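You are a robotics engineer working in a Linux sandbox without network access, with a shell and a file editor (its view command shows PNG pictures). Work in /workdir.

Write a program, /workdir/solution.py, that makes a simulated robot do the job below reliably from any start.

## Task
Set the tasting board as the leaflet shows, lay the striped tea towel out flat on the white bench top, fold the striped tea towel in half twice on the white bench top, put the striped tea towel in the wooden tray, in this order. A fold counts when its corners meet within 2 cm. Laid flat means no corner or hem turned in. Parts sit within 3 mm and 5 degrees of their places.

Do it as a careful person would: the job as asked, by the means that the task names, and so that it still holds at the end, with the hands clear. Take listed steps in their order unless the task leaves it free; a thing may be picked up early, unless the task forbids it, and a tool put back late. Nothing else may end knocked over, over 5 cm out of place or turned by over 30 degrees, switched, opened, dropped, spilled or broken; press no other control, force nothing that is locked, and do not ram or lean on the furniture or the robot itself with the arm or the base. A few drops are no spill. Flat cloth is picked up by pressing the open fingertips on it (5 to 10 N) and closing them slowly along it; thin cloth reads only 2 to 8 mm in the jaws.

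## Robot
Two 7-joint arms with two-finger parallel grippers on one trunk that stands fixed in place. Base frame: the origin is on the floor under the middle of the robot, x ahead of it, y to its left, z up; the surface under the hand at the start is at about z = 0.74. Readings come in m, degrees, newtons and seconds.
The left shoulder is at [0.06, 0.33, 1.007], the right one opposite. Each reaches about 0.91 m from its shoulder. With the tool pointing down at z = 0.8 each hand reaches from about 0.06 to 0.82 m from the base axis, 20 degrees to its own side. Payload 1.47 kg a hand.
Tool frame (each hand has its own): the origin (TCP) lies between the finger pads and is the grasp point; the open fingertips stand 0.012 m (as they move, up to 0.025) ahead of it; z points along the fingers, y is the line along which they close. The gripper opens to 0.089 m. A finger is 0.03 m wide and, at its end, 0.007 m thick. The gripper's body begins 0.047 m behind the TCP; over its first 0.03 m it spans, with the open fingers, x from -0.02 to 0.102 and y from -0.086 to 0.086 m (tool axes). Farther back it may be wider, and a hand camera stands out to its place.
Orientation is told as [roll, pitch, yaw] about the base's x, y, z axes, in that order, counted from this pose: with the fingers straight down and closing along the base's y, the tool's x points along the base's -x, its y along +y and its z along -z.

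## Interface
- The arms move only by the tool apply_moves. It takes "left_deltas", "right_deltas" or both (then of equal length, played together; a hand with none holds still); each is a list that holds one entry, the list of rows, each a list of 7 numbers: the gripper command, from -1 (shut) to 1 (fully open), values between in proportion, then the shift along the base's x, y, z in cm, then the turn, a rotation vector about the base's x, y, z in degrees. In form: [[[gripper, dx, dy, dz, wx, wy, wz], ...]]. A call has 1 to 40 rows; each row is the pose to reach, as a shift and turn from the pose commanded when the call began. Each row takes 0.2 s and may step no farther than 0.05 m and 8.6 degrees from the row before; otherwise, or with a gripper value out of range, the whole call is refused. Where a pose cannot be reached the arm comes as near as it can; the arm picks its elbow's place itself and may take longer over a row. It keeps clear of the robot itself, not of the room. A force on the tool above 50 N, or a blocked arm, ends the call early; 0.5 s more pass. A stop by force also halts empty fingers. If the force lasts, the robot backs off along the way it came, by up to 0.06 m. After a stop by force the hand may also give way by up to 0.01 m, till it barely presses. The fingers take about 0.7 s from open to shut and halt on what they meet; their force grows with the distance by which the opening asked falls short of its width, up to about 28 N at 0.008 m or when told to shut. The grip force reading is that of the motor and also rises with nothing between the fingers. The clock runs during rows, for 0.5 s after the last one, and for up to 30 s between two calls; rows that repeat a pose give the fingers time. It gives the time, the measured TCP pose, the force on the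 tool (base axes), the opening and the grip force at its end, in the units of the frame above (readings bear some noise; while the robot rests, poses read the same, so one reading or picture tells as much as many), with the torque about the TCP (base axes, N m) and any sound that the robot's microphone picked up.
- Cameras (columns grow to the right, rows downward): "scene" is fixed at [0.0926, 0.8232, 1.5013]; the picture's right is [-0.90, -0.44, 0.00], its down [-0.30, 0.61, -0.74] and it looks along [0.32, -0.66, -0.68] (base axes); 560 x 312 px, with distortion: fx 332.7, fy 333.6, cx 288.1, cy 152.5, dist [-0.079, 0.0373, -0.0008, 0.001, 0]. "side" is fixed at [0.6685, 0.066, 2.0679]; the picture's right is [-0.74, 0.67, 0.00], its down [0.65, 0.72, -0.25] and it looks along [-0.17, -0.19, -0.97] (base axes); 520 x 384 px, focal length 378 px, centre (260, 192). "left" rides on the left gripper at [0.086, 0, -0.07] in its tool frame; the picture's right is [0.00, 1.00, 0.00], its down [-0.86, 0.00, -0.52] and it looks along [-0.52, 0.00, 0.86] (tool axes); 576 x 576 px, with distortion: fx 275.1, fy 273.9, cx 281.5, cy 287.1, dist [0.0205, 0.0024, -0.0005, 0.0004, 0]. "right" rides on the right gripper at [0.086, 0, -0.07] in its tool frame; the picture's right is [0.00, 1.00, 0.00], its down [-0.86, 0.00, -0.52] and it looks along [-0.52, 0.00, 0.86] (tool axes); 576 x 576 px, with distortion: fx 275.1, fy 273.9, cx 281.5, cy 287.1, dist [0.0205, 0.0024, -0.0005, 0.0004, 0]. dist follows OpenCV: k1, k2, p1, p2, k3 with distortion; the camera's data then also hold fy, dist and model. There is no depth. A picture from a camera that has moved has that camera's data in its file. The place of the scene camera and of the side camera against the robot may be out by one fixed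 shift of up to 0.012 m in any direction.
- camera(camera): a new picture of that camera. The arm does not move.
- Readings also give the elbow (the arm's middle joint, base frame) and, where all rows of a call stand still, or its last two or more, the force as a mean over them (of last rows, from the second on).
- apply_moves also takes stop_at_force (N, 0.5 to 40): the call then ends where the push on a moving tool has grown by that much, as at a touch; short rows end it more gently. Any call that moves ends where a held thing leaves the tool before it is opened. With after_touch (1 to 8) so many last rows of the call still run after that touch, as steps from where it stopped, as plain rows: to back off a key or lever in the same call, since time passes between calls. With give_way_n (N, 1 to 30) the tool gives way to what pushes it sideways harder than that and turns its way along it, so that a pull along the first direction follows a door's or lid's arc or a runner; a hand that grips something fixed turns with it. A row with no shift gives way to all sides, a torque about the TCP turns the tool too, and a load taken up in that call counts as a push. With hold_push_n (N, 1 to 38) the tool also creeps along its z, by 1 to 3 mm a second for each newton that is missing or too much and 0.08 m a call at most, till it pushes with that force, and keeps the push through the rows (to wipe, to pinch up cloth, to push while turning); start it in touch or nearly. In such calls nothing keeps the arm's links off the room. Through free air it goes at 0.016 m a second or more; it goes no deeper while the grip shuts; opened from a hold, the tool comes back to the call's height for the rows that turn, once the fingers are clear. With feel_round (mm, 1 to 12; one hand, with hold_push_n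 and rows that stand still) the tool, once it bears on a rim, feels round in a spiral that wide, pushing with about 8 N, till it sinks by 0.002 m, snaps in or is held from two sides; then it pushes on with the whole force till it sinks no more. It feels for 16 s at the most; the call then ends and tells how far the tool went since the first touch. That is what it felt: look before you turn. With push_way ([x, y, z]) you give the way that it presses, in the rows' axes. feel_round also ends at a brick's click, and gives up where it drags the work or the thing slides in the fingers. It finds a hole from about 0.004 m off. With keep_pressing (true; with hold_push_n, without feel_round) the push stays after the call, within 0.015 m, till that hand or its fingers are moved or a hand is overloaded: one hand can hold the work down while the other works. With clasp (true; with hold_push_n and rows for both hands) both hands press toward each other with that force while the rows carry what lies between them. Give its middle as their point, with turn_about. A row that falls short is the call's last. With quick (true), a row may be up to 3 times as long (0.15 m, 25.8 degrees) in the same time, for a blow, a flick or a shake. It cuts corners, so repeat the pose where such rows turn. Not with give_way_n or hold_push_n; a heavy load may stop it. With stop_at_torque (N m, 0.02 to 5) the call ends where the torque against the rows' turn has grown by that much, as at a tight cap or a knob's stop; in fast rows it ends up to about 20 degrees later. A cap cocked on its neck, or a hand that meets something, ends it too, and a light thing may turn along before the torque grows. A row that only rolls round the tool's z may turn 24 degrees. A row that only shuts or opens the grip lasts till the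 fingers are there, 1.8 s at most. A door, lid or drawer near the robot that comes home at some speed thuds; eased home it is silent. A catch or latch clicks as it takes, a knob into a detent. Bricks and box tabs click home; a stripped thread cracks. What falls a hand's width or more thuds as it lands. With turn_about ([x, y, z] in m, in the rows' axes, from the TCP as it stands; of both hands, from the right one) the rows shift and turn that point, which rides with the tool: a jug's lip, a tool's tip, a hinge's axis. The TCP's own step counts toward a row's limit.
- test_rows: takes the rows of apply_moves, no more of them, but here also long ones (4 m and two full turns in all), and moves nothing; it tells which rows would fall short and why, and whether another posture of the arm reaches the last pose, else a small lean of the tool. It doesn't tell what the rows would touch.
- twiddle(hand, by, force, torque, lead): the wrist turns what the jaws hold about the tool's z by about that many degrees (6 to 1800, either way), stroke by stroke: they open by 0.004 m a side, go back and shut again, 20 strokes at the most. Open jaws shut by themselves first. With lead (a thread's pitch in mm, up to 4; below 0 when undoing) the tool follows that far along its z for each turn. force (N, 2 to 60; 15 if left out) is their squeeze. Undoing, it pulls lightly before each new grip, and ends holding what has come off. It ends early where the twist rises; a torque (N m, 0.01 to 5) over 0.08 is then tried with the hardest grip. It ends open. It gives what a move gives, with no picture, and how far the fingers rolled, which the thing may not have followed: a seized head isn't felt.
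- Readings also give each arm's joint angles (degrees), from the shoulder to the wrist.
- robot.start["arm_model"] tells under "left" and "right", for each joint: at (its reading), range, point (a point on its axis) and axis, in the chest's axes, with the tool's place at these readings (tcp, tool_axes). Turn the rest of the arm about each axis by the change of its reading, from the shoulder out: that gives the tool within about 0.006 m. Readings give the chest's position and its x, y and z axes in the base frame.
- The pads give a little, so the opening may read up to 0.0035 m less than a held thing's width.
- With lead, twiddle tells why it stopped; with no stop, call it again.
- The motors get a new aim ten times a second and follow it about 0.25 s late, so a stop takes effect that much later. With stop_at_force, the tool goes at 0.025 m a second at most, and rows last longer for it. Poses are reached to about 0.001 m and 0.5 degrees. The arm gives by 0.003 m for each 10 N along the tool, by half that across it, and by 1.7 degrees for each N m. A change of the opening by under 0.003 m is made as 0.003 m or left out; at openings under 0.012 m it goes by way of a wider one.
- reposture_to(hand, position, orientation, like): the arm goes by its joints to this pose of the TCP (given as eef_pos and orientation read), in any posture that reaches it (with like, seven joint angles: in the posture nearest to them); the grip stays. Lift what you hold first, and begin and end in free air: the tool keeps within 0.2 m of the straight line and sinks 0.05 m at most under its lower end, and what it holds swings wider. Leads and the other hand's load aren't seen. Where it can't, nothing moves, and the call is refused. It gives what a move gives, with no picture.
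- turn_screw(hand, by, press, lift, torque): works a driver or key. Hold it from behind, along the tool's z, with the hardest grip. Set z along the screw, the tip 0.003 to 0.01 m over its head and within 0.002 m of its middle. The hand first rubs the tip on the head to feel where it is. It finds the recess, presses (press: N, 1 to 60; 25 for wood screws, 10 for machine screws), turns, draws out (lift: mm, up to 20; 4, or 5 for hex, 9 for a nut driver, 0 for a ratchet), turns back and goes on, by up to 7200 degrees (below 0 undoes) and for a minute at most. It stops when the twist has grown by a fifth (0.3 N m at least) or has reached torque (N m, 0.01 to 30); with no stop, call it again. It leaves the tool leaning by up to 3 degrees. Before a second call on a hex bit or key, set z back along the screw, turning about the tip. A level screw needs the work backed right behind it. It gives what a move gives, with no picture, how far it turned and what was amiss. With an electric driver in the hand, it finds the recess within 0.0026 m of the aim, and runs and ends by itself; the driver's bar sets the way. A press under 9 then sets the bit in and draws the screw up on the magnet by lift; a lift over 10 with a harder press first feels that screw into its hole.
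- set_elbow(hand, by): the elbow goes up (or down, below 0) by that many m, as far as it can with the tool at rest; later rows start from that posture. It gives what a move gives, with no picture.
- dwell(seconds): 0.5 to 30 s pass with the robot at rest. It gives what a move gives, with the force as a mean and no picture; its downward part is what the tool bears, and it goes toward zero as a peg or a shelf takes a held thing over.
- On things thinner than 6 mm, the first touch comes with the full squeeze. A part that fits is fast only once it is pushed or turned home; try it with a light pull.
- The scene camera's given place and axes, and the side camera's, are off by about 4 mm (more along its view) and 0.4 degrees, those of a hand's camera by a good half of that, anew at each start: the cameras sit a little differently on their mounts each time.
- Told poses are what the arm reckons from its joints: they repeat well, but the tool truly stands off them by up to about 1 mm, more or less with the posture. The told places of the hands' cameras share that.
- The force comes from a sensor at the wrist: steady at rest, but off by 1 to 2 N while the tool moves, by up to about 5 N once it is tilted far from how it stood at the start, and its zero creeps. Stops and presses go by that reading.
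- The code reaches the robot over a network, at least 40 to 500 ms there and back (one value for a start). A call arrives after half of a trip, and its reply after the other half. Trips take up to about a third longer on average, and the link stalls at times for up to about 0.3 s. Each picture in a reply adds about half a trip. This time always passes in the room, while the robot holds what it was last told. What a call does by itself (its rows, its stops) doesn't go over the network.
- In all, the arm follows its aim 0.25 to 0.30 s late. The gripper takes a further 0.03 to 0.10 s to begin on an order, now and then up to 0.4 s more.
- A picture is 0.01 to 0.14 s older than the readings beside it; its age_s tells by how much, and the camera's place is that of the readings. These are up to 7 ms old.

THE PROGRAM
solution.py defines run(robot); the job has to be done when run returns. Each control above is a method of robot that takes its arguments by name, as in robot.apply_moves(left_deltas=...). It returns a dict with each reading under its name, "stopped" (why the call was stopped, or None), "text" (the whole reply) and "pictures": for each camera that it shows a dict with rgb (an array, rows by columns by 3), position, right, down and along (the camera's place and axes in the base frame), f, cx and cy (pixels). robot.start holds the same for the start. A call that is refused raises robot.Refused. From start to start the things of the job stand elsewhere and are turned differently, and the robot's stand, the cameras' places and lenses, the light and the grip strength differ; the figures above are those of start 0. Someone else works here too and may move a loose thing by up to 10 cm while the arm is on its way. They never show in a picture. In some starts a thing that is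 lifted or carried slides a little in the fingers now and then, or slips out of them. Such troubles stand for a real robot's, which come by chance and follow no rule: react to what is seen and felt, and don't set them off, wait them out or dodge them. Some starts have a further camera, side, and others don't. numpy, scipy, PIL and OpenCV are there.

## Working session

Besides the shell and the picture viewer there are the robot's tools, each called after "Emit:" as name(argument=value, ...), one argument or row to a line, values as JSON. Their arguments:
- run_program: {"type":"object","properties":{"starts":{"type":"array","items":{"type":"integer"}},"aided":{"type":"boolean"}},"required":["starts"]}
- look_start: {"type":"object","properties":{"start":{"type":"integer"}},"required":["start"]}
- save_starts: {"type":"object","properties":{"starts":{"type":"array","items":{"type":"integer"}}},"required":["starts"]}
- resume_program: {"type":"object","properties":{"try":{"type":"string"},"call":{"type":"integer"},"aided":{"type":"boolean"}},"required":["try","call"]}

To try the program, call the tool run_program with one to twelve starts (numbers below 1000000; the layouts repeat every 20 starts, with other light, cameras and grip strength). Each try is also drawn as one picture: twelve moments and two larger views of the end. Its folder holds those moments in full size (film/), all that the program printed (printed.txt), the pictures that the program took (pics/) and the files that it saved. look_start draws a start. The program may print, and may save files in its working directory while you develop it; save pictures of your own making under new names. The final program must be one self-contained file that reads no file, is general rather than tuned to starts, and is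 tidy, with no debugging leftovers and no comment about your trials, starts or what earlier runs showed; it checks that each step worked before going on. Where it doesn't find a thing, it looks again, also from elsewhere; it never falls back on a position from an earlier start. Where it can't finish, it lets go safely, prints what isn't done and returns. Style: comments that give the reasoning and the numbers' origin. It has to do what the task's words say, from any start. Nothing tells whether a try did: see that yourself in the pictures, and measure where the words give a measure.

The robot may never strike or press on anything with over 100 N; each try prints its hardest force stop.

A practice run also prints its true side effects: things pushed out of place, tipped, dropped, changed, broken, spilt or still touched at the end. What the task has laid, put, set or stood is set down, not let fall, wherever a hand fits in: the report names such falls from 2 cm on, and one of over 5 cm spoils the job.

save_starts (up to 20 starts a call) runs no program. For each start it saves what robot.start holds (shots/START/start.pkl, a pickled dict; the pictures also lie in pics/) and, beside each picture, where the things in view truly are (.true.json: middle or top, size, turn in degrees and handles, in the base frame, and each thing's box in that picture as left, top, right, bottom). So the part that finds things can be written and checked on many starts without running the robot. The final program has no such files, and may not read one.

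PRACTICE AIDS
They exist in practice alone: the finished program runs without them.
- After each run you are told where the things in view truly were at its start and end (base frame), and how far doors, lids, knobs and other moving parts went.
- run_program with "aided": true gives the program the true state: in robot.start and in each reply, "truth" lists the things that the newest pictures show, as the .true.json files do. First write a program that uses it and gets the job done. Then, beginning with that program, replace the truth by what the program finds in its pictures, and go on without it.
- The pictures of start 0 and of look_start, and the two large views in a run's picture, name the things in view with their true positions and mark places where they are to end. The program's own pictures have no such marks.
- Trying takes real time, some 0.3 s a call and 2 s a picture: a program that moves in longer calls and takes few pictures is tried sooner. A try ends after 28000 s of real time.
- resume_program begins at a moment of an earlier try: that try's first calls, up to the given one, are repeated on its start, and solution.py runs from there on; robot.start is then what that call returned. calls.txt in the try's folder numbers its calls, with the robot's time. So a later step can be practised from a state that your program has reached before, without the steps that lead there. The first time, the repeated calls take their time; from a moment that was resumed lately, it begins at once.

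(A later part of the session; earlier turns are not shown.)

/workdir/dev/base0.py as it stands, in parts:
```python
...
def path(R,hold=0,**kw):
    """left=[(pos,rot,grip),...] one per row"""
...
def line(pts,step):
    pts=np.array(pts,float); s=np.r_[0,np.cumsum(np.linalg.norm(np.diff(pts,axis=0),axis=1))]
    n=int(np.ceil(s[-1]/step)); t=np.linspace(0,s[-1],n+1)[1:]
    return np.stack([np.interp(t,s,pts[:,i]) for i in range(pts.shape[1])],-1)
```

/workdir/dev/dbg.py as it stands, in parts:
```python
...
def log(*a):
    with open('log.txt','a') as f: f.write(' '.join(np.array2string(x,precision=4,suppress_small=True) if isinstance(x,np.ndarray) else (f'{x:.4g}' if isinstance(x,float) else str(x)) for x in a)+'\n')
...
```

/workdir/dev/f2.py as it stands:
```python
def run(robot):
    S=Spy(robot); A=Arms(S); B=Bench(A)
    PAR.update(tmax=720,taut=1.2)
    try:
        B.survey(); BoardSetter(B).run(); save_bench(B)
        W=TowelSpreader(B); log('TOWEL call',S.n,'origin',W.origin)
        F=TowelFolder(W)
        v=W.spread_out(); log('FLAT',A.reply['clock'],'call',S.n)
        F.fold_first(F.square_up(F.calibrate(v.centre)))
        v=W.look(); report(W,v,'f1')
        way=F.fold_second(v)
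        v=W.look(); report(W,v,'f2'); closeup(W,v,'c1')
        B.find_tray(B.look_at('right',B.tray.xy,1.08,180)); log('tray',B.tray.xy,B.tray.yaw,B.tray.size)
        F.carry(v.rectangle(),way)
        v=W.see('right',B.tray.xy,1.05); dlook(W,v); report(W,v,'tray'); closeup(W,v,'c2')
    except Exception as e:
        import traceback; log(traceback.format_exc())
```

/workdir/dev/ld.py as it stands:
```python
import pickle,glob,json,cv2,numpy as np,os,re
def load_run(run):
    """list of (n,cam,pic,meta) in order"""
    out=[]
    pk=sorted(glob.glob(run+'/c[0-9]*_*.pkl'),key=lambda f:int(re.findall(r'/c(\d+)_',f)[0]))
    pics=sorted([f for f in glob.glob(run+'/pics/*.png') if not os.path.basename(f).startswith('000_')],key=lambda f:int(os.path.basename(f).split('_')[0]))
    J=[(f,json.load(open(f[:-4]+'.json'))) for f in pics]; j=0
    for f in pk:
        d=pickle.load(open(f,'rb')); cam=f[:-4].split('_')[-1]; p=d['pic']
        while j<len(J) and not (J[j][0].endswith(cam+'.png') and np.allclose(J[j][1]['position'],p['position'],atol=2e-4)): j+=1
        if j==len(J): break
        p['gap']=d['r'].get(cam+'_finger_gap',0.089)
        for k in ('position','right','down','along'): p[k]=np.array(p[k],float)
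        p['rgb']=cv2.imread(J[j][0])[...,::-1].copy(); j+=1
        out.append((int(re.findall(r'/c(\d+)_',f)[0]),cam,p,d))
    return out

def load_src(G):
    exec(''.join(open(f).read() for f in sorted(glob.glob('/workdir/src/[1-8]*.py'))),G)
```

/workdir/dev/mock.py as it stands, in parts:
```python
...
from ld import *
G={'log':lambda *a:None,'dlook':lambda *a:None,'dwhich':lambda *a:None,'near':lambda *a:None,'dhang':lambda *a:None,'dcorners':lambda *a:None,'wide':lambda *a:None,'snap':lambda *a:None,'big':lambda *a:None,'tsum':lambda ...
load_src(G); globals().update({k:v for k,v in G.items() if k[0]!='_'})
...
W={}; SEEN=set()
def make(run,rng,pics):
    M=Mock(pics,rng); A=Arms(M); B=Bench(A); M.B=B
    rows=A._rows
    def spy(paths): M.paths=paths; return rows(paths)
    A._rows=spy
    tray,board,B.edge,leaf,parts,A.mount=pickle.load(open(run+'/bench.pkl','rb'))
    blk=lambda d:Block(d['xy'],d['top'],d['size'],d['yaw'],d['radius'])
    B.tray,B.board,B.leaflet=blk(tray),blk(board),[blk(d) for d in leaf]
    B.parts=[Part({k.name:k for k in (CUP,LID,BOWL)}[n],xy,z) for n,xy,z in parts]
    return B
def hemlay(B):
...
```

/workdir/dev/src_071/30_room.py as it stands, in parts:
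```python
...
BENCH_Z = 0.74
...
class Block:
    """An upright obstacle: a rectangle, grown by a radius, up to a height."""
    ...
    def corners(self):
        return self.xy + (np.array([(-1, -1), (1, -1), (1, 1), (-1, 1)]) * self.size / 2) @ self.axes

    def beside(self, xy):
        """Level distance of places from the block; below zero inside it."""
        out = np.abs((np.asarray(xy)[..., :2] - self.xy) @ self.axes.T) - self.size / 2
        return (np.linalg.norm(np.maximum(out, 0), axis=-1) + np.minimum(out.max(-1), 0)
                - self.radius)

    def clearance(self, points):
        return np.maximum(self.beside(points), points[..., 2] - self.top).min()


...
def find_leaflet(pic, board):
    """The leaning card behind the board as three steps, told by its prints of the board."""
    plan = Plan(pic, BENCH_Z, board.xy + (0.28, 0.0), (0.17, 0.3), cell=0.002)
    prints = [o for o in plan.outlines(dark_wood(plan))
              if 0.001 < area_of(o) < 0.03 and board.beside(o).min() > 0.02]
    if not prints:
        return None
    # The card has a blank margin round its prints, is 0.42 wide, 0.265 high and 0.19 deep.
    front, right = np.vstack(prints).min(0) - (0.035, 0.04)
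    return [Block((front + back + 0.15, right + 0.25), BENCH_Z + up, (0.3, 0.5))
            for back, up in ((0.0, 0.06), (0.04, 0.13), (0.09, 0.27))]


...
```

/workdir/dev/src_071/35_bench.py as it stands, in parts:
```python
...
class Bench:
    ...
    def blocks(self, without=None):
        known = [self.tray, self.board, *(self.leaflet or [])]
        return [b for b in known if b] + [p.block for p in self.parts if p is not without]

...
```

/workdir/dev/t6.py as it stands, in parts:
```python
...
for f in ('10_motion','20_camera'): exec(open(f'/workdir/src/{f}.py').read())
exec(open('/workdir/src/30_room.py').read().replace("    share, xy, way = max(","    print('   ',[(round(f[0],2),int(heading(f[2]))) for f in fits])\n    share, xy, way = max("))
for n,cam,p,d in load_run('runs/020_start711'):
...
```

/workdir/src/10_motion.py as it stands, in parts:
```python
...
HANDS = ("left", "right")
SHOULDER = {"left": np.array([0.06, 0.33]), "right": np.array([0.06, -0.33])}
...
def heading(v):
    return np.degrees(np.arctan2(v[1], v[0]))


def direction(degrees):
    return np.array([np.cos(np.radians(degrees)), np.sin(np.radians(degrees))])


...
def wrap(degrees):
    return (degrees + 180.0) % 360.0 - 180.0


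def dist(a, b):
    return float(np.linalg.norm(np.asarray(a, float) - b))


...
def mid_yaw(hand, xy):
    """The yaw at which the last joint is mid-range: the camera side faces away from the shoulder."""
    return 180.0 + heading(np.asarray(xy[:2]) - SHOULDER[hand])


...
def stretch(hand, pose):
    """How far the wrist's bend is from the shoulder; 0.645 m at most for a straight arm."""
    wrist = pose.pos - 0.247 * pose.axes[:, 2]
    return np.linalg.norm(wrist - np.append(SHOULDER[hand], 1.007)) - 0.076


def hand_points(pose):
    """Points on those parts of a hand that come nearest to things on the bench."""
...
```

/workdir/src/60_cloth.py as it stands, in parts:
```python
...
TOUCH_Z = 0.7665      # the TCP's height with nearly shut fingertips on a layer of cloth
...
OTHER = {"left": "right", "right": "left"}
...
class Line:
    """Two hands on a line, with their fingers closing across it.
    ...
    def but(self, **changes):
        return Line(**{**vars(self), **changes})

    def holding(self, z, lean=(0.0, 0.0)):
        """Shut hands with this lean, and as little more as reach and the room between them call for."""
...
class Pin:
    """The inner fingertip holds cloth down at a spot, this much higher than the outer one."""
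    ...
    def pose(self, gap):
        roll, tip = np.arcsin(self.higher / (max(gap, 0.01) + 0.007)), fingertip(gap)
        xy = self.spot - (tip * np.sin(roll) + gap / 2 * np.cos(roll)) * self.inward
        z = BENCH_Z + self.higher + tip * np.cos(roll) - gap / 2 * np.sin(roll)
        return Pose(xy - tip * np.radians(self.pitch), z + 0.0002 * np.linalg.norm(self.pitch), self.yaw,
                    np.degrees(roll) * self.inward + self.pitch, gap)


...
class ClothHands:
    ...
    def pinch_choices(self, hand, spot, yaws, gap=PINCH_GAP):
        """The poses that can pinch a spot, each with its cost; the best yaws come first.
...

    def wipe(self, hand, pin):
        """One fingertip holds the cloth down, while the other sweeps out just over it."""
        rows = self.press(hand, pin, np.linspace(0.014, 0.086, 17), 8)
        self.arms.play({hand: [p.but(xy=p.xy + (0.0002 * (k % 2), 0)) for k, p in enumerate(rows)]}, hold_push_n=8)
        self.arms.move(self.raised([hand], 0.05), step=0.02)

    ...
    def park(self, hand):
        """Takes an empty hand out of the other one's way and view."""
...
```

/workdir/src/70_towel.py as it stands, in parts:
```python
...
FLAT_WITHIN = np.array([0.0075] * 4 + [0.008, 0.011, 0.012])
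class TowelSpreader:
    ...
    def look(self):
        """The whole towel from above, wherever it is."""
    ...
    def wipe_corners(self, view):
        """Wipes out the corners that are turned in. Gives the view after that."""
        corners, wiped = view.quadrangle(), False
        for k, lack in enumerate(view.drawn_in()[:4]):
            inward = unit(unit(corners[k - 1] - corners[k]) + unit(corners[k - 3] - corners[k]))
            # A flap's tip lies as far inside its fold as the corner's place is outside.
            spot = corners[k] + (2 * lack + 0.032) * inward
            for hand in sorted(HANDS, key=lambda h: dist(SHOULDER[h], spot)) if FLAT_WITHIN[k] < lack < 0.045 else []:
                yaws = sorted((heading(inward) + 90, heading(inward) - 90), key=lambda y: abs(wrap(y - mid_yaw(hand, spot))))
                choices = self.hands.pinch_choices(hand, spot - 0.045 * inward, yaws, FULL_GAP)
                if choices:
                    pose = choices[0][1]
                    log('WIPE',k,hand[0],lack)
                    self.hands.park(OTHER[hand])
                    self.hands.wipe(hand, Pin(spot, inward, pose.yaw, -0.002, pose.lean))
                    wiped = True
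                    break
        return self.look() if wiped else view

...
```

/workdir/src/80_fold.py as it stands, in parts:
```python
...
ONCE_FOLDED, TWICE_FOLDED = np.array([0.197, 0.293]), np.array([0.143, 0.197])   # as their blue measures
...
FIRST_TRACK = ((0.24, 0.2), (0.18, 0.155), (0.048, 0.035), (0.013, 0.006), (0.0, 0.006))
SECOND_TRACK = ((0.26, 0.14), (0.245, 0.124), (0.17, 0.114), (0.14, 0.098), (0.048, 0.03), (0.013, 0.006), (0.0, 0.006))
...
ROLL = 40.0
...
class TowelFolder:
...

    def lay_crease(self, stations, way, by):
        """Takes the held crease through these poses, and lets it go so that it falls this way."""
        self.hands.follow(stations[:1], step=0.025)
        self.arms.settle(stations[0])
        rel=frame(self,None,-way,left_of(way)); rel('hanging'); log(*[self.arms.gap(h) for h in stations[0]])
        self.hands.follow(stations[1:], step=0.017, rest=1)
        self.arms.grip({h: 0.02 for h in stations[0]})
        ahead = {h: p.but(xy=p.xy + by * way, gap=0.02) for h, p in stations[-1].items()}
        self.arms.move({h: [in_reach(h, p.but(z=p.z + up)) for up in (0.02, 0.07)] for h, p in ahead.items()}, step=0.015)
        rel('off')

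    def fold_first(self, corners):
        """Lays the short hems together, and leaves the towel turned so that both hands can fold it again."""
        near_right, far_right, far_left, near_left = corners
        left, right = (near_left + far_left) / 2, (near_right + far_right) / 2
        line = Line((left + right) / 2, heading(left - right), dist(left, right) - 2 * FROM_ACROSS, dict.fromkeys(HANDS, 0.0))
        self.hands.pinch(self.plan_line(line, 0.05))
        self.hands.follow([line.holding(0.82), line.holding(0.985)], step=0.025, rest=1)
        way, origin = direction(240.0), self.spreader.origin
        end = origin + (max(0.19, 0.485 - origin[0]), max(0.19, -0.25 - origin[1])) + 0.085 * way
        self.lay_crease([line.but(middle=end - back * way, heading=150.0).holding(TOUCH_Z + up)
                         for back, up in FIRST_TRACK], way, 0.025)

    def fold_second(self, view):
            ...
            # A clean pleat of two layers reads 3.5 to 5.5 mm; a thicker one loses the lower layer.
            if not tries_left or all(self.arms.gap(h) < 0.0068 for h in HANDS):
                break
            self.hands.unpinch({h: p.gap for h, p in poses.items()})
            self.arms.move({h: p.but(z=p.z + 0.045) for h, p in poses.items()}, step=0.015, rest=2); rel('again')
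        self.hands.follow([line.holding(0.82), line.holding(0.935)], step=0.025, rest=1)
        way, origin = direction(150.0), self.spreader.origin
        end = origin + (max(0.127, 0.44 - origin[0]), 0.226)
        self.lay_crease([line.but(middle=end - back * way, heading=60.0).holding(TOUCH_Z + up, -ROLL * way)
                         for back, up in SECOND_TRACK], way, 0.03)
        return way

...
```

```bash
cd /workdir && cat src/35_bench.py src/40_board.py src/20_camera.py
```

```text
class Part:
    def __init__(self, kind, xy, foot_z):
        self.kind, self.xy, self.foot_z = kind, xy, foot_z

    @property
    def block(self):
        return Block(self.xy, self.foot_z + self.kind.height, radius=0.0295)


class Bench:
    """Where things stand, as last seen, and the looks that keep it up to date."""

    def __init__(self, arms):
        self.arms = arms
        self.tray = self.board = self.edge = self.leaflet = None
        self.parts = []

    def blocks(self, without=None):
        known = [self.tray, self.board, *(self.leaflet or [])]
        return [b for b in known if b] + [p.block for p in self.parts if p is not without]

    def clearance(self, points, without=None):
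        return min([b.clearance(points) for b in self.blocks(without)], default=1.0)

    def rise(self, hands, z=CLEAR_Z):
        """Lifts these hands straight up, if they are lower than z."""
        low = {h: in_reach(h, self.arms.pose[h].but(z=z)) for h in hands
               if self.arms.pose[h].z < z - 0.005}
        if low:
            self.arms.move(low)

    def travel(self, poses, rest=0):
        """Takes empty hands to these poses, over everything that stands on the bench."""
        self.rise(poses)
        for z in np.arange(CLEAR_Z, 1.09, 0.035):
            ways = {h: [in_reach(h, p.but(z=max(p.z, z))) for p in (self.arms.pose[h], goal)]
                    for h, goal in poses.items()}
            if all(self.clearance(hand_points(a.toward(b, t))) > 0.01
                   for a, b in ways.values() for t in np.linspace(0.1, 0.9, 9)):
                break
        self.arms.move({h: way + [in_reach(h, poses[h])] for h, way in ways.items()}, rest=rest)

    def look_at(self, hand, xy, z, yaw):
        """A picture with xy some 12 degrees off straight down, mid-way in the free field."""
        ahead = CAMERA_OUT - 0.21 * (z + CAMERA_UP - BENCH_Z)
        self.travel({hand: Pose(xy + ahead * direction(yaw), z, yaw)}, rest=2)
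        return self.arms.picture(hand)

    def survey(self):
        # Both cameras turn inward: that is the short way round from the start, at a height
        # above the leaflet.
        self.arms.move({h: in_reach(h, p.but(z=1.08, gap=FULL_GAP)) for h, p in self.arms.pose.items()})
        self.travel({"left": Pose((0.43, 0.12), 1.08, 90), "right": Pose((0.43, -0.42), 1.08, 270)}, 2)
        self.find_tray(self.arms.picture("right"))
        for count, pic in enumerate(self.left_views()):
            if count and self.board and self.edge and self.leaflet and self.all_parts_seen():
                break
        if not (self.board and self.edge):
            raise Failed("the board or the bench's edge was not found")
        # With no leaflet in sight, nothing behind the board counts as free.
        self.leaflet = self.leaflet or [Block(self.board.xy + (0.29, 0.0), 1.0, (0.3, 0.6))]

    def left_views(self):
        """Pictures of the left part of the bench from ever new places, each taken in."""
        for xy, z, yaw in (((0.43, 0.12), 1.08, 90), ((0.43, 0.36), 1.08, 90), ((0.55, 0.25), 1.06, 30),
                           ((0.42, -0.05), 1.04, 90), ((0.35, 0.2), 1.0, 180), ((0.35, 0.42), 1.0, 180),
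                           ((0.58, 0.4), 1.03, 180), ((0.56, 0.12), 1.03, 180)):
            self.travel({"left": Pose(xy, z, yaw)}, rest=2)
            pic = self.arms.picture("left")
            self.board = find_board(pic) or self.board
            self.edge = self.edge or find_front_edge(pic, self.tray)
            if self.board:
                self.leaflet = self.leaflet or find_leaflet(pic, self.board)
            if self.leaflet:
                self.note_parts(pic)
            yield pic

    def find_tray(self, pic):
        for y in (-0.55, -0.35, -0.6, -0.45):
            tray, whole = find_tray(pic)
            if whole:
                self.tray = tray
                return
            pic = self.look_at("right", tray.xy if tray else np.array([0.45, y]), 1.08,
                               self.arms.pose["right"].yaw)
        raise Failed("the tray was not found")

    def note_parts(self, pic, centre=None, reach=0.45):
        """Takes in the loose parts that this picture shows."""
        for kind in (BOWL, CUP, LID):
            for xy in find_rings(pic, kind, BENCH_Z, centre, reach):
                # The leaflet has prints of all parts: whatever is seen through it is not there.
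                sight = np.linspace(pic["position"], (*xy, BENCH_Z + kind.rim), 30)
                if self.board.beside(xy) > 0.01 and all(b.clearance(sight) > 0 for b in self.leaflet):
                    self.note(Part(kind, xy, BENCH_Z))

    def note(self, part):
        """A part replaces whatever was thought to stand in its place."""
        self.parts = [p for p in self.parts
                      if dist(p.xy, part.xy) > 0.04 or p.foot_z + 0.03 < part.foot_z] + [part]

    def all_parts_seen(self):
        kinds = [p.kind for p in self.parts]
        return CUP in kinds and LID in kinds and kinds.count(BOWL) >= 3


# ---------------------------------------------------------------------------- the tasting board

# The leaflet: the cup into the large recess, the lid onto it, a bowl into each small recess.
# width: where the fingers take the part; grip_z: the TCP's height over its foot, which puts
# the pads on the cup's wall, the lid's knob and the bowl's rim; seat: the circle that takes
# it, whose own foot is at seat_z; foot_z: where the part's foot comes to rest, as felt.
Step = namedtuple("Step", "kind width grip_z seat seat_z foot_z")
SET_CUP = Step(CUP, 0.057, 0.058, LARGE_RECESS, BOARD_Z, BOARD_Z - 0.007)
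SET_LID = Step(LID, 0.016, 0.043, CUP_MOUTH, SET_CUP.foot_z, SET_CUP.foot_z + 0.049)
SET_BOWL = Step(BOWL, 0.056, 0.044, SMALL_RECESS, BOARD_Z, BOARD_Z - 0.006)
# Of the 3 mm allowed. A part that rides on its seat's edge is 6 mm too high as well, and the
# slanting view makes that another 3 mm or more.
IN_PLACE = 0.0022
HOME = 0.0022   # a seated part bears within 1 mm of its height; on the edge it is 3 to 6 mm above


class BoardSetter:
    """Sets the parts on the board with the left hand, on whose side they stand."""

    def __init__(self, bench):
        self.bench, self.arms = bench, bench.arms
        self.seats = {}       # the free ones, by their kind
        self.placed = []
        self.taken_at = []    # the poses at which parts have left the bench

    def run(self):
        self.calibrate()
        for step in (SET_CUP, SET_LID, SET_BOWL, SET_BOWL, SET_BOWL):
            self.set_part(step)

    @property
    def hand(self):
        return self.arms.pose["left"]

    def go(self, *poses, **options):
        return self.arms.move({"left": list(poses)}, **options)

    def look_at_board(self, turn, z):
        old = self.bench.board
        pic = self.bench.look_at("left", old.xy, z, mid_yaw("left", old.xy) + turn)
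        self.bench.board = find_board(pic) or old
        return pic

    def on_board(self, pic, kind, foot_z):
        board = self.bench.board
        return [xy for xy in find_rings(pic, kind, foot_z, board.xy, 0.2) if board.beside(xy) < 0.01]

    def calibrate(self):
        """Sees the four recesses from four sides and two heights, to learn the camera's mount."""
        views = []
        for turn, z in 2 * ((-120, 1.0), (-40, 0.89), (40, 1.0), (120, 0.89), (80, 0.95), (0, 0.92)):
            pic = self.look_at_board(turn, z)
            large = self.on_board(pic, LARGE_RECESS, BOARD_Z)[:1]
            small = self.on_board(pic, SMALL_RECESS, BOARD_Z)[:3]
            if len(large + small) == 4:
                middle = np.mean(large + small, 0)
                small.sort(key=lambda xy: (heading(xy - middle) - heading(large[0] - middle)) % 360)
                spots = np.array(large + small)
                if views and np.abs(spots - views[-1][1]).max() > 0.018:   # the board was moved
                    views = []
                views.append((pic, spots))
            if len(views) == 4:
                self.arms.mount["left"], spots = fit_mount(views, BOARD_Z)
                self.seats = {LARGE_RECESS: [spots[0]], SMALL_RECESS: list(spots[1:])}
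                log('mount',self.arms.mount['left'])
                return
        raise Failed("the board's recesses were not found")

    def set_part(self, step):
        for _ in range(12):
            part = self.choose(step)
            if self.take(step, part):
                if part.foot_z > BENCH_Z:
                    self.put_back(step)   # it stood askew; the flat bench rights it
                elif self.put(step):
                    return
            self.review(step)
        raise Failed(f"the {step.kind.name} is not in its place")

    def review(self, step):
        """After a mishap: looks where the board, its parts and its free seats are now."""
        for turn in (0, 70, -70, 130, -130):
            before = self.bench.board.xy
            pic = self.look_at_board(turn, 0.98)
            if dist(before, self.bench.board.xy) > 0.015:
                for part in self.placed:
                    guess = part.xy + self.bench.board.xy - before
                    part.xy = min(self.on_board(pic, part.kind, part.foot_z) or [guess],
                                  key=lambda xy: dist(xy, guess))
            self.bench.parts = [p for p in self.bench.parts if p.foot_z == BENCH_Z] + self.placed
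            self.bench.note_parts(pic)
            strays = [xy for xy in self.on_board(pic, step.kind, step.foot_z + 0.003)
                      if all(p.kind is not step.kind or dist(p.xy, xy) > 0.02 for p in self.placed)]
            for xy in strays:
                self.bench.note(Part(step.kind, xy, step.foot_z + 0.003))
            self.seats[step.seat] = self.on_board(pic, step.seat, step.seat_z)
            if strays or self.seats[step.seat]:
                return

    def choose(self, step):
        """The part of this kind nearest to the board, which clears the way for the rest."""
        if not self.bench.all_parts_seen():
            for pic in self.bench.left_views():
                if self.bench.all_parts_seen() or self.right_bowl(pic):
                    break
        parts = [p for p in self.bench.parts if p.kind is step.kind and p not in self.placed]
        if not parts:
            raise Failed(f"no {step.kind.name} was found")
        return min(parts, key=lambda p: dist(p.xy, self.bench.board.xy))

    def right_bowl(self, pic):
        """Stands up a bowl that this picture shows on its side. True if there was one."""
        for patch in green_patches(pic):
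            if patch[0] > self.bench.edge and self.bench.clearance(np.array([[*patch, BENCH_Z]])) > 0.015:
                for turn in (0, 80, -80, 145, -145):
                    self.bench.travel({"left": Pose(patch, 0.9, mid_yaw("left", patch) + turn)}, 2)
                    found = find_tipped_bowl(self.arms.picture("left"), patch)
                    if found:
                        return self.stand_up(*found)
        return False

    def stand_up(self, rim, way):
        """Takes a tipped bowl across its rim, and leans the hand over till the bowl is upright."""
        step, best = SET_BOWL, (-0.004, None, None)
        for yaw in (wind("left", rim, heading(way) + flip) for flip in (0, 180)):
            for lean in (30, 20, 40, 10, 50):
                grasp = Pose(rim, TIPPED_RIM_Z + 0.004, yaw, -lean * way, step.width + 0.022)
                upright = grasp.but(z=BENCH_Z + step.grip_z, lean=(TIPPED_DEGREES - lean) * way, gap=0.0)
                points = np.vstack([hand_points(grasp), hand_points(upright.but(gap=grasp.gap))])
                room = min(self.bench.clearance(points), points[:, 2].min() - BENCH_Z, 0.005)
                if (room > best[0] and abs(yaw - mid_yaw("left", rim)) < 150
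                        and all(NEAREST < stretch("left", p) < FARTHEST for p in (grasp, upright))):
                    best = (room, grasp, upright)
        _, grasp, upright = best
        log('STAND UP',rim,heading(way),grasp and (grasp.yaw,grasp.lean))
        if grasp is None:
            raise Failed("the hand cannot get at a tipped bowl")
        if self.grasp(step, grasp):
            self.go(grasp.but(z=upright.z + 0.012, gap=0.0), upright.but(z=upright.z + 0.015),
                    step=0.01, turn=5.0)
            self.lower(upright)
            self.let_go(step, Part(BOWL, rim, BENCH_Z)); near(self.arms,BOWL,rim)
        return True

    def grasp_pose(self, step, part):
        """The grasp with most room round the hand; it leans only about the line of closing."""
        best = (-np.inf, None)
        for yaw in mid_yaw("left", part.xy) + np.arange(-135.0, 136.0, 15.0):
            for pitch in (0, 8, -8, 16, -16, 24, -24):
                pose = Pose(part.xy, part.foot_z + step.grip_z, yaw, pitch * direction(yaw),
                            step.width + 0.018)
                if all(NEAREST < stretch("left", pose.but(z=pose.z + up)) < FARTHEST for up in (0, 0.06)):
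                    room = min(self.bench.clearance(hand_points(pose), part), 0.02)
                    score = room - 0.0006 * abs(pitch) - 0.00001 * abs(yaw - self.hand.yaw)
                    if room > -0.004 and score > best[0]:
                        best = (score, pose)
        if best[1] is None:
            raise Failed(f"the hand cannot get at the {step.kind.name}")
        return best[1]

    def see_again(self, part):
        """Corrects the part's place from a new picture, or forgets the part if it isn't there."""
        pic = self.arms.picture("left")
        self.bench.parts = [p for p in self.bench.parts if p is not part]
        found = find_rings(pic, part.kind, part.foot_z, part.xy, 0.05)
        self.bench.note_parts(pic, part.xy, 0.17)
        if found:
            part.xy = found[0]
            self.bench.note(part)
        return bool(found)

    def grasp(self, step, pose):
        """Goes down round the part and shuts the fingers. True if they hold its width."""
        above = pose.but(z=pose.z + 0.04)
        if dist(self.hand.pos, above.pos) > 0.03:
            self.bench.travel({"left": above})
        self.go(above, rest=1)
        if self.go(pose, step=0.008, stop_at_force=4):
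            self.arms.grip({"left": 0.0})
            if abs(self.arms.gap("left") - step.width) < 0.005:
                return True
            self.arms.grip({"left": pose.gap})
        self.go(above)
        log('MISSED',step.kind.name)
        return False

    def take(self, step, part):
        """Grips the part; one on the bench is first seen once more from just above."""
        pose = self.grasp_pose(step, part)
        for _ in range(3 if part.foot_z == BENCH_Z else 0):
            self.bench.travel({"left": pose.but(z=pose.z + 0.05, gap=FULL_GAP)}, rest=2)
            if not self.see_again(part):
                return False
            if dist(part.xy, pose.xy) < 0.012:
                # Seen from here, a rim's rounded lip reads 0.7 mm too far from the camera.
                pose = pose.but(xy=part.xy - 0.0007 * direction(pose.yaw))
                break
            pose = self.grasp_pose(step, part)
        if part.foot_z == BENCH_Z:
            self.taken_at.append(pose)
        self.bench.parts.remove(part)
        return self.grasp(step, pose)

    def load(self, step, pose):
        """Points on the hand and on the part in it."""
        rim = [(*(pose.xy + 0.03 * way), pose.z - step.grip_z + up)
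               for way in AROUND[::6] for up in (0.0, step.kind.rim)]
        return np.vstack([hand_points(pose.but(gap=step.width)), rim])

    def lowest(self, step, pose):
        """The pose, raised till hand and part clear everything by 11 mm."""
        for z in np.arange(pose.z, 1.0, 0.005):
            if self.bench.clearance(self.load(step, pose.but(z=z))) > 0.011:
                break
        return pose.but(z=z)

    def carry(self, step, goal):
        """Carries the part low, round things rather than over them, so that a slip is no fall."""
        start = self.hand
        floor = BENCH_Z + step.grip_z + 0.008
        pitch = start.lean @ direction(start.yaw)
        count = int(max(dist(start.xy, goal.xy) / 0.02, abs(start.yaw - goal.yaw) / 7.0)) + 2
        routes = []
        for bow in (0.0, 0.05, -0.05, 0.1, -0.1):
            route = []
            for t in np.linspace(0.0, 1.0, count):
                pose = start.toward(goal, t)
                aside = bow * np.sin(np.pi * t) * left_of(unit(goal.xy - start.xy))
                route.append(self.lowest(step, Pose(pose.xy + aside, floor, pose.yaw,
                                                    pitch * direction(pose.yaw), 0.0)))
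            if bow == 0.0 or all(p.xy[0] > self.bench.edge + 0.04
                                 and NEAREST < stretch("left", p) < FARTHEST for p in route):
                routes.append((np.mean([p.z for p in route]) + 0.05 * abs(bow), route))
        route = min(routes, key=lambda r: r[0])[1]
        heights = np.array([p.z for p in route[:-1]] + [goal.z])
        route = [p.but(z=heights[max(i - 1, 0):i + 2].max()) for i, p in enumerate(route)]
        self.go(*route, goal, step=0.016, turn=6.0, rest=2)
        if abs(self.arms.gap("left") - step.width) < 0.008:
            return True
        log('LOST',self.arms.gap('left'))
        self.arms.grip({"left": step.width + 0.014})
        return False

    def lower(self, pose):
        """Lowers the part till it bears. Gives how far above the pose that is."""
        self.go(pose.but(z=self.hand.z), step=0.02, rest=1)
        if self.go(pose.but(z=min(pose.z + 0.009, self.hand.z)), step=0.005, stop_at_force=3):
            self.go(pose.but(z=pose.z - 0.01), step=0.0015, stop_at_force=3)
        log('touch',self.hand.z-pose.z)
        return self.hand.z - pose.z

    def feel_in(self, pose):
        """Lowers the part into its seat, which has 1 mm of play. Gives how high it stays."""
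        first = self.lower(pose)
        if HOME < first < 0.009:   # on the seat's edge, unless it has sunk in the fingers
            for way in AROUND[::12]:
                self.go(self.hand.but(z=pose.z + first + 0.009))
                if self.lower(pose.but(xy=pose.xy + 0.0016 * way)) < HOME:
                    break
        return self.hand.z - pose.z

    def let_go(self, step, part):
        """Opens and draws back to where the camera sees the part. True if it does."""
        self.arms.grip({"left": step.width + 0.014})
        z = part.foot_z + step.grip_z
        self.go(self.hand.but(z=z + 0.045), self.hand.but(z=z + 0.055, gap=FULL_GAP), step=0.02, rest=2)
        return self.see_again(part)

    def put_back(self, step, sunk=0.0):
        """Stands the held part where some part has stood, but well in from the bench's edge."""
        held = step._replace(grip_z=step.grip_z + sunk)
        pitch = self.hand.lean @ direction(self.hand.yaw)
        poses = [Pose((max(p.xy[0], self.bench.edge + 0.06), p.xy[1] + aside), BENCH_Z + held.grip_z,
                      p.yaw, pitch * direction(p.yaw), 0.0)
                 for p in self.taken_at for aside in (0.0, 0.03, 0.06)]
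        pose = max(poses, key=lambda p: min(self.bench.clearance(self.load(held, p)), 0.02)
                   - 0.02 * dist(p.xy, self.hand.xy) - (not NEAREST < stretch("left", p) < FARTHEST))
        self.go(self.lowest(held, self.hand), step=0.01)
        if self.carry(held, self.lowest(held, pose.but(z=pose.z + 0.012))):
            self.lower(pose)
            self.let_go(step, Part(step.kind, pose.xy, BENCH_Z))

    def seat_poses(self, step, seat):
        """Poses to set the part down from and to see the seat from, past the part."""
        pitch = self.hand.lean @ direction(self.hand.yaw)
        z = step.foot_z + step.grip_z
        best = (-np.inf, None, None)
        for yaw in mid_yaw("left", seat) + np.arange(-135.0, 136.0, 7.5):
            down = Pose(seat, z, yaw, pitch * direction(yaw), 0.0)
            view = self.lowest(step, down.but(xy=seat + (step.seat.edge + 0.02) * direction(yaw),
                                              z=z + 0.03))
            if NEAREST < stretch("left", down) and stretch("left", view) < FARTHEST:
                points = hand_points(down.but(gap=step.width + 0.014))
                room = min(self.bench.clearance(points[points[:, 2] > BOARD_Z + 0.005]), 0.012)
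                score = room - 0.08 * (view.z - z) - 0.00001 * abs(yaw - self.hand.yaw)
                best = max(best, (score, down, view), key=lambda b: b[0])
        if best[1] is None:
            raise Failed("the board is out of reach")
        return best[1:]

    def put(self, step):
        """Sets the held part on a seat, the farthest first. True if it is seen to sit there."""
        seats = self.seats[step.seat]
        if not seats:
            return self.put_back(step)
        seat = max(seats, key=lambda s: dist(s, self.hand.xy))
        down, view = self.seat_poses(step, seat)
        if not self.carry(step, view):
            return False
        pic = self.arms.picture("left")
        found = find_rings({**pic, "gap": FULL_GAP}, step.seat, step.seat_z, seat, 0.04)
        if not found or dist(found[0], seat) > 0.012:
            log('PUT BACK',found)
            return self.put_back(step)
        # Two measures that agree are better than one; if they don't, the board has shifted.
        spot = (found[0] + seat) / 2 if dist(found[0], seat) < 0.002 else found[0]
        too_high = self.feel_in(down.but(xy=spot))
        if too_high > HOME:
            log('TOO HIGH'); near(self.arms,step.kind,self.hand.xy)
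            return self.put_back(step, too_high)
        part = Part(step.kind, spot, step.foot_z)
        ok=self.let_go(step, part); log('PUT',step.kind.name,ok,part.xy-spot,'seat moved',found[0]-seat); near(self.arms,step.kind,self.hand.xy)
        if not ok or dist(part.xy, spot) > IN_PLACE:
            return False
        self.placed.append(part)
        self.seats[step.seat] = [s for s in seats if s is not seat]
        if step is SET_CUP:
            self.seats[CUP_MOUTH] = [spot]
        return True


# ---------------------------------------------------------------------------- pictures

def project(pic, points):
    """Pixels of base-frame points (OpenCV's lens model); NaN behind the camera."""
    d = np.asarray(points, float) - pic["position"]
    depth = d @ pic["along"]
    depth = np.where(depth > 1e-3, depth, np.nan)
    x, y = (d @ pic["right"]) / depth, (d @ pic["down"]) / depth
    if pic.get("dist") is not None:
        k1, k2, p1, p2, k3 = pic["dist"]
        r2 = x * x + y * y
        gain = 1 + r2 * (k1 + r2 * (k2 + r2 * k3))
        x, y = (x * gain + 2 * p1 * x * y + p2 * (r2 + 2 * x * x),
                y * gain + p1 * (r2 + 2 * y * y) + 2 * p2 * x * y)
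    return np.stack([pic["cx"] + pic["f"] * x, pic["cy"] + pic.get("fy", pic["f"]) * y], -1)


def camera_axes(pic):
    return np.column_stack([pic["right"], pic["down"], pic["along"]])


def remounted(pic, mount):
    """The picture with its camera shifted (m) and turned (rad) by mount, in its own axes."""
    right, down, along = (camera_axes(pic) @ Rotation.from_rotvec(mount[3:]).as_matrix()).T
    return {**pic, "position": pic["position"] + camera_axes(pic) @ mount[:3],
            "right": right, "down": down, "along": along}


def fit_mount(views, z):
    """How the camera sits on its mount, and where some spots at height z truly are.

    Each view is a picture and where it puts the spots; the right mount makes the views agree.
    """
    def places(mount):
        for pic, spots in views:
            true = remounted(pic, mount)
            rays = np.column_stack([spots, np.full(len(spots), z)]) - pic["position"]
            rays = rays @ camera_axes(pic) @ camera_axes(true).T
            yield true["position"][:2] + rays[:, :2] * (z - true["position"][2]) / rays[:, 2:]

    def disagreement(mount):
        seen = np.array(list(places(mount)))
        # Spots are good to 0.4 mm; the mount is said to be off by 2.5 mm and 0.25 degrees.
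        return np.concatenate([(seen - seen.mean(0)).ravel() / 0.0004,
                               mount[:3] / 0.0025, mount[3:] / np.radians(0.25)])

    mount = least_squares(disagreement, np.zeros(6), x_scale=0.002, loss="soft_l1").x
    return mount, np.mean(list(places(mount)), 0)


def unobstructed(pic, uv):
    """Pixels of a hand camera that its fingers, what they hold and the gripper leave free."""
    u, v = uv[..., 0], uv[..., 1]
    if pic["gap"] > 0.08:
        free = (v < 330) | ((u > 192) & (u < 374) & (v < 495))
    else:
        free = v < 296
    return free & (u > 1) & (u < 574) & (v > 1)


class Plan:
    """A hand camera's picture redrawn as seen from straight above, true to scale at height z.

    Rows run along x and columns along y. The colours are divided by the bench top's, which
    takes out the light and the colour cast.
    """

    def __init__(self, pic, z, centre=None, reach=0.45, cell=0.001):
        if centre is None:
            centre = pic["position"][:2] + 0.12 * unit(pic["along"][:2])
        self.pic, self.z, self.cell = pic, z, cell
        self.low = np.asarray(centre, float) - reach
        xs, ys = (np.arange(a, a + 2 * r, cell) for a, r in zip(self.low, np.broadcast_to(reach, 2)))
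        self.xy = np.stack(np.meshgrid(xs, ys, indexing="ij"), -1)
        uv = project(pic, np.dstack([self.xy, np.full(self.xy.shape[:2], z)]))
        uv = np.nan_to_num(uv, nan=-9.0).astype(np.float32)
        self.seen = unobstructed(pic, uv)
        self.colour = cv2.remap(balanced(pic), uv[..., 0], uv[..., 1], cv2.INTER_LINEAR,
                                borderMode=cv2.BORDER_REPLICATE)

    def sample(self, image, xy):
        """The image's values at base-frame places, from the nearest cell."""
        index = np.rint((np.asarray(xy) - self.low) / self.cell).astype(int)
        return image[np.clip(index[..., 0], 0, image.shape[0] - 1),
                     np.clip(index[..., 1], 0, image.shape[1] - 1)]

    def disc(self, diameter):
        size = 2 * int(diameter / self.cell / 2) + 1
        return cv2.getStructuringElement(cv2.MORPH_ELLIPSE, (size, size))

    def closed(self, mask, diameter):
        return cv2.morphologyEx(mask.astype(np.uint8), cv2.MORPH_CLOSE, self.disc(diameter)) > 0

    def opened(self, mask, diameter):
        return cv2.morphologyEx(mask.astype(np.uint8), cv2.MORPH_OPEN, self.disc(diameter)) > 0

    def outlines(self, mask):
        """Each blob's outline in base-frame metres, the largest blob first."""
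        found, _ = cv2.findContours(mask.astype(np.uint8), cv2.RETR_EXTERNAL, cv2.CHAIN_APPROX_NONE)
        found = sorted(found, key=cv2.contourArea, reverse=True)
        return [self.low + self.cell * c[:, 0, ::-1] for c in found]

    def filled(self, outline):
        mask = np.zeros(self.seen.shape, np.uint8)
        cells = np.rint((outline - self.low) / self.cell).astype(np.int32)[:, ::-1]
        return cv2.fillPoly(mask, [np.ascontiguousarray(cells)], 1) > 0

    def shows_all(self, outline):
        """Whether the picture shows some 5 mm all round this outline."""
        round_it = outline[:, None] + 0.005 * np.array([[1, 0], [-1, 0], [0, 1], [0, -1]])
        inside = (round_it > self.low).all() and (round_it < self.xy[-1, -1]).all()
        return bool(inside and self.sample(self.seen, round_it).all())


def balanced(pic):
    """The picture divided by the bench top's colour: the commonest bright, nearly grey one."""
    if "balanced" not in pic:
        rgb = pic["rgb"].astype(np.float32) + 1.0
        pixels = rgb[:296:3, ::3].reshape(-1, 3)
        tint = pixels[:, 2] / pixels[:, 0]
        grey = pixels[(tint > 0.62) & (tint < 1.25)]
        grey = grey if len(grey) > 500 else pixels
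        bright = grey[grey.sum(1) >= np.percentile(grey.sum(1), 55)]
        pic["balanced"] = rgb / np.median(bright, axis=0)
    return pic["balanced"]


def area_of(outline):
    return cv2.contourArea(outline.astype(np.float32))
```

```bash
cd /workdir && python3 - <<'E'
import re
p='src/30_room.py'; s=open(p).read()
s=s.replace('behind the board as three steps','behind the board as four steps').replace("((0.0, 0.06), (0.04, 0.13), (0.09, 0.27))","((0.0, 0.06), (0.04, 0.13), (0.09, 0.19), (0.13, 0.27))")
open(p,'w').write(s)
p='src/80_fold.py'; s=open(p).read()
s=s.replace('''    def lay_crease(self, stations, way, by):''','''    def free_track(self, line, way, track, size, lean=(0.0, 0.0)):
        """The poses that lay a fold of this size behind the line, clear of what stands about."""
        options = []
        for shift in 0.012 * np.array([(x, y) for x in (-1, 0, 1) for y in range(-3, 2)]):
            end = line.middle + shift
            stations = [line.but(middle=end - back * way).holding(TOUCH_Z + up, lean) for back, up in track]
            swept = Block(end - (size[0] + 0.04) / 2 * way, BENCH_Z, size + (0.04, 0.0), heading(way)).corners
            points = [hand_points(p) for s in stations for p in s.values()]
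            points += [(*xy, BENCH_Z) for xy in np.linspace(swept, np.roll(swept, 1, 0), 20).reshape(-1, 2)]
            room = min(self.bench.clearance(np.vstack(points)), swept[:, 0].min() - self.bench.edge, 0.01)
            options.append((room - 0.1 * np.linalg.norm(shift), stations))
        log('track',max(o[0] for o in options),np.argmax([o[0] for o in options]))
        return max(options, key=lambda o: o[0])[1]

    def lay_crease(self, stations, way, by):''')
s=s.replace('''        self.lay_crease([line.but(middle=end - back * way, heading=150.0).holding(TOUCH_Z + up)
                         for back, up in FIRST_TRACK], way, 0.025)''','''        self.lay_crease(self.free_track(line.but(middle=end, heading=150.0), way, FIRST_TRACK, ONCE_FOLDED), way, 0.025)''')
s=s.replace('''        self.lay_crease([line.but(middle=end - back * way, heading=60.0).holding(TOUCH_Z + up, -ROLL * way)
                         for back, up in SECOND_TRACK], way, 0.03)''','''        self.lay_crease(self.free_track(line.but(middle=end, heading=60.0), way, SECOND_TRACK, TWICE_FOLDED, -ROLL * way), way, 0.03)''')
open(p,'w').write(s)
p='dev/mock.py'; s=open(p).read()
s=s.replace("[blk(d) for d in leaf]\n","[blk(d) for d in leaf]\n    if len(B.leaflet)==3: b=B.leaflet[0]; B.leaflet=[Block(b.xy+(k,0),BENCH_Z+u,b.size) for k,u in ((0.0, 0.06), (0.04, 0.13), (0.09, 0.19), (0.13, 0.27))]\n")
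s=s.replace("G={'log':lambda *a:None,","G={'log':lambda *a:print(*[round(x,3) if isinstance(x,float) else x for x in a],end=' ') if a[0] in('track',) else None,")
open(p,'w').write(s)
E
time python3 dev/mock.py '0[2-4]' 1 'folds(B)' 2>&1 | tail -40
```

```text
9 track 0.01 8 track 0.01 8 [ 0.37 -0.35] once: board 0.108 tray 0.034 swept 0.068 twice: 0.110
8 track 0.008 7 track 0.007 1 [ 0.32 -0.36] once: board 0.050 tray 0.034 swept 0.012 twice: 0.073
7 track 0.01 8 track 0.01 8 [ 0.22 -0.4 ] once: board 0.102 tray 0.042 swept 0.062 twice: 0.110
6 track 0.01 8 track 0.01 8 [ 0.37 -0.36] once: board 0.131 tray 0.034 swept 0.092 twice: 0.132
5 track 0.01 8 track 0.01 8 [ 0.36 -0.31] once: board 0.197 tray 0.036 swept 0.157 twice: 0.203
4 track -0.014 0 track 0.003 3 [ 0.22 -0.46] once: board 0.026 tray 0.058 swept -0.008 twice: 0.069
3 track 0.01 8 track 0.01 8 [ 0.27 -0.4 ] once: board 0.130 tray 0.034 swept 0.090 twice: 0.134
2 track 0.01 8 track 0.01 8 [ 0.27 -0.31] once: board 0.105 tray 0.034 swept 0.065 twice: 0.118
11 track 0.01 8 track 0.01 8 [ 0.22 -0.4 ] once: board 0.062 tray 0.042 swept 0.022 twice: 0.071
10 track 0.01 8 track 0.01 8 [ 0.22 -0.36] once: board 0.076 tray 0.039 swept 0.037 twice: 0.074
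1 track 0.01 8 track 0.01 8 [ 0.22 -0.41] once: board 0.122 tray 0.041 swept 0.082 twice: 0.127
0 track 0.009 7 track 0.01 8 [ 0.21 -0.4 ] once: board 0.052 tray 0.039 swept 0.013 twice: 0.071
18 track 0.006 0 track 0.01 8 [ 0.22 -0.31] once: board 0.109 tray 0.039 swept 0.069 twice: 0.115
17 track 0.01 8 track 0.01 8 [ 0.31 -0.31] once: board 0.088 tray 0.034 swept 0.049 twice: 0.087
14 track 0.01 8 track 0.01 8 [ 0.32 -0.36] once: board 0.075 tray 0.034 swept 0.036 twice: 0.076
13 track 0.01 8 track 0.01 8 [ 0.36 -0.26] once: board 0.072 tray 0.034 swept 0.032 twice: 0.081
('hit right0', '<module>/fold_first/lay_crease/move/play') 2
('hit left4 0.004 0.2', '<module>/fold_second/lay_crease/follow/move') 1
('hit left4 0.004 0.2', '<module>/fold_second/lay_crease/settle/move') 1
('hit left4 0.000 0.2', '<module>/fold_second/lay_crease/follow/move') 1
real	0m33.812s
user	0m32.439s
sys	0m1.557s
```

```bash
cd /workdir && cat > dev/t_trk.py <<'E'
import sys; sys.argv=['x','0','1','x']; sys.path.insert(0,'/workdir/dev')
from mock import *
for k in (4,18,0,8):
    run=[r for r in sorted(glob.glob('runs/0[2-4]*')) if int(r.split('start')[1])%20==k and os.path.exists(r+'/bench.pkl')][-1]
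    B=make(run,np.random.default_rng(0),[]); W=TowelSpreader(B); o=W.origin
    print(k,'origin',o.round(3),'board',(B.board.xy-o).round(3),round(B.board.yaw),'leaf front',(B.leaflet[0].corners.min(0)-o).round(3),'tray',(B.tray.xy-o).round(3),round(B.tray.yaw),[(p.kind.name[:3],(p.xy-o).round(2).tolist()) for p in B.parts])
    way=direction(240.); end=o+(max(0.19,0.485-o[0]),max(0.19,-0.25-o[1]))+0.085*way
    line=Line(end,150.,0.256,dict.fromkeys(HANDS,0.))
    for back,up in FIRST_TRACK:
        s=line.but(middle=end-back*way).holding(TOUCH_Z+up)
        for h,p in s.items():
            c=[b.clearance(hand_points(p)) for b in B.blocks()]
            if min(c)<0.02: print('  f1',back,h,np.argmin(c),round(min(c),3),p.lean.round(),round(stretch(h,p),3))
    sw=Block(end-0.1185*way,0,(0.237,0.293),240).corners; e=np.linspace(sw,np.roll(sw,1,0),20).reshape(-1,2)
    print('  cloth',[round(b.beside(e).min(),3) for b in B.blocks()[:3]],(sw-o).round(2).tolist())
E
python3 dev/t_trk.py
```

```text
4 origin [ 0.216 -0.458] board [0.3   0.453] -90 leaf front [0.397 0.244] tray [ 0.168 -0.109] -90 [('bre', [0.33, 0.42]), ('lid', [0.33, 0.41]), ('bow', [0.26, 0.42]), ('bow', [0.34, 0.49]), ('bow', [0.26, 0.49])]
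  f1 0.24 right 4 0.012 [0. 0.] 0.588
  cloth [np.float64(0.077), np.float64(-0.019), np.float64(-0.039)] [[0.22, 0.41], [0.1, 0.21], [0.35, 0.06], [0.47, 0.27]]
18 origin [ 0.219 -0.308] board [0.283 0.532] -46 leaf front [0.42  0.246] tray [ 0.17  -0.111] -90 [('bre', [0.33, 0.53]), ('lid', [0.33, 0.53]), ('bow', [0.28, 0.48]), ('bow', [0.29, 0.58]), ('bow', [0.23, 0.53])]
  cloth [np.float64(0.059), np.float64(0.059), np.float64(-0.018)] [[0.22, 0.39], [0.1, 0.19], [0.35, 0.04], [0.47, 0.25]]
0 origin [ 0.215 -0.405] board [0.286 0.477] -63 leaf front [0.413 0.309] tray [ 0.174 -0.111] -90 [('bre', [0.24, 0.49]), ('lid', [0.24, 0.49]), ('bow', [0.33, 0.46]), ('bow', [0.27, 0.43]), ('bow', [0.3, 0.53])]
  cloth [np.float64(0.058), np.float64(0.004), np.float64(0.023)] [[0.22, 0.39], [0.1, 0.19], [0.35, 0.04], [0.47, 0.25]]
8 origin [ 0.316 -0.357] board [0.209 0.474] 17 leaf front [0.404 0.393] tray [ 0.171 -0.11 ] -90 [('bre', [0.18, 0.43]), ('lid', [0.18, 0.43]), ('bow', [0.23, 0.52]), ('bow', [0.25, 0.45]), ('bow', [0.16, 0.5])]
  cloth [np.float64(0.043), np.float64(0.003), np.float64(0.131)] [[0.14, 0.39], [0.02, 0.19], [0.27, 0.04], [0.39, 0.25]]
```

```bash
cd /workdir && python3 - <<'E'
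p='src/80_fold.py'; s=open(p).read()
s=s.replace('''            swept = Block(end - (size[0] + 0.04) / 2 * way, BENCH_Z, size + (0.04, 0.0), heading(way)).corners
            points = [hand_points(p) for s in stations for p in s.values()]
            points += [(*xy, BENCH_Z) for xy in np.linspace(swept, np.roll(swept, 1, 0), 20).reshape(-1, 2)]
            room = min(self.bench.clearance(np.vstack(points)), swept[:, 0].min() - self.bench.edge, 0.01)
''','''            cloth = Block(end - size[0] / 2 * way, BENCH_Z, size, heading(way)).corners
            points = [hand_points(p) for s in stations for p in s.values()]
            points += [(*xy, BENCH_Z) for xy in np.linspace(cloth, np.roll(cloth, 1, 0), 20).reshape(-1, 2)]
            room = min(self.bench.clearance(np.vstack(points)), cloth[:, 0].min() - self.bench.edge, 0.01)
''')
open(p,'w').write(s)
E
python3 dev/mock.py '0[2-4]' 1 'folds(B)' 2>&1 | cut -c1-110| tail -22; timeout 500 python3 dev/mock.py '049' 2 2>&1 | tail -20 | cut -c1-200
```

```text
9 track 0.01 8 track 0.01 8 [ 0.37 -0.35] once: board 0.108 tray 0.034 swept 0.068 twice: 0.110
8 track 0.01 8 track 0.007 1 [ 0.32 -0.36] once: board 0.050 tray 0.034 swept 0.012 twice: 0.073
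7 track 0.01 8 track 0.01 8 [ 0.22 -0.4 ] once: board 0.102 tray 0.042 swept 0.062 twice: 0.110
6 track 0.01 8 track 0.01 8 [ 0.37 -0.36] once: board 0.131 tray 0.034 swept 0.092 twice: 0.132
5 track 0.01 8 track 0.01 8 [ 0.36 -0.31] once: board 0.197 tray 0.036 swept 0.157 twice: 0.203
4 track 0.007 1 track 0.003 3 [ 0.22 -0.46] once: board 0.026 tray 0.058 swept -0.008 twice: 0.069
3 track 0.01 8 track 0.01 8 [ 0.27 -0.4 ] once: board 0.130 tray 0.034 swept 0.090 twice: 0.134
2 track 0.01 8 track 0.01 8 [ 0.27 -0.31] once: board 0.105 tray 0.034 swept 0.065 twice: 0.118
11 track 0.01 8 track 0.01 8 [ 0.22 -0.4 ] once: board 0.062 tray 0.042 swept 0.022 twice: 0.071
10 track 0.01 8 track 0.01 8 [ 0.22 -0.36] once: board 0.076 tray 0.039 swept 0.037 twice: 0.074
1 track 0.01 8 track 0.01 8 [ 0.22 -0.41] once: board 0.122 tray 0.041 swept 0.082 twice: 0.127
0 track 0.01 8 track 0.01 8 [ 0.21 -0.4 ] once: board 0.052 tray 0.039 swept 0.013 twice: 0.071
18 track 0.01 8 track 0.01 8 [ 0.22 -0.31] once: board 0.109 tray 0.039 swept 0.069 twice: 0.115
17 track 0.01 8 track 0.01 8 [ 0.31 -0.31] once: board 0.088 tray 0.034 swept 0.049 twice: 0.087
14 track 0.01 8 track 0.01 8 [ 0.32 -0.36] once: board 0.075 tray 0.034 swept 0.036 twice: 0.076
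13 track 0.01 8 track 0.01 8 [ 0.36 -0.26] once: board 0.072 tray 0.034 swept 0.032 twice: 0.081
('hit left4 0.004 0.2', '<module>/fold_second/lay_crease/follow/move') 1
('hit left4 0.004 0.2', '<module>/fold_second/lay_crease/settle/move') 1
('hit left4 0.000 0.2', '<module>/fold_second/lay_crease/follow/move') 1
9 8 7 6 5 4 3 2 11 10 1 0 ('hit right0', '<module>/spread_out/wipe_corners/wipe/play') 3
('hit right0', '<module>/spread_out/wipe_corners/wipe/move') 3
('hit right2 0.002 0.2', '<module>/spread_out/wipe_corners/wipe/play') 4
```

```bash
cd /workdir && python3 - <<'E'
p='src/70_towel.py'; s=open(p).read()
old=s[s.index("            spot = corners[k] + (2 * lack + 0.032) * inward"):s.index("        return self.look() if wiped else view")]
new='''            spot, gap = corners[k] + (2 * lack + 0.032) * inward, min(2 * lack + 0.045, 0.086)
            for hand in sorted(HANDS, key=lambda h: dist(SHOULDER[h], spot)) if FLAT_WITHIN[k] < lack < 0.045 else []:
                yaws = sorted((heading(inward) + 90, heading(inward) - 90), key=lambda y: abs(wrap(y - mid_yaw(hand, spot))))
                pins = [Pin(spot, inward, p.yaw, -0.002, p.lean)
                        for _, p in self.hands.pinch_choices(hand, spot - gap / 2 * inward, yaws, gap)]
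                pins = [pin for pin in pins if self.bench.clearance(hand_points(pin.pose(gap))) > 0.004]
                if pins:
                    log('WIPE',k,hand[0],lack)
                    self.hands.park(OTHER[hand])
                    self.hands.wipe(hand, pins[0], gap)
                    wiped = True
                    break
'''
s=s.replace(old,new); open(p,'w').write(s)
p='src/60_cloth.py'; s=open(p).read()
s=s.replace("def wipe(self, hand, pin):","def wipe(self, hand, pin, gap):").replace("np.linspace(0.014, 0.086, 17), 8)","np.linspace(0.014, gap, 17), 8)")
open(p,'w').write(s)
E
timeout 500 python3 dev/mock.py '049' 1 2>&1 | tail -20 | cut -c1-200; ./mk.sh dev/draw.py dev/f2.py
```

```text
9 8 7 6 5 4 3 2 11 10 1 0 
```

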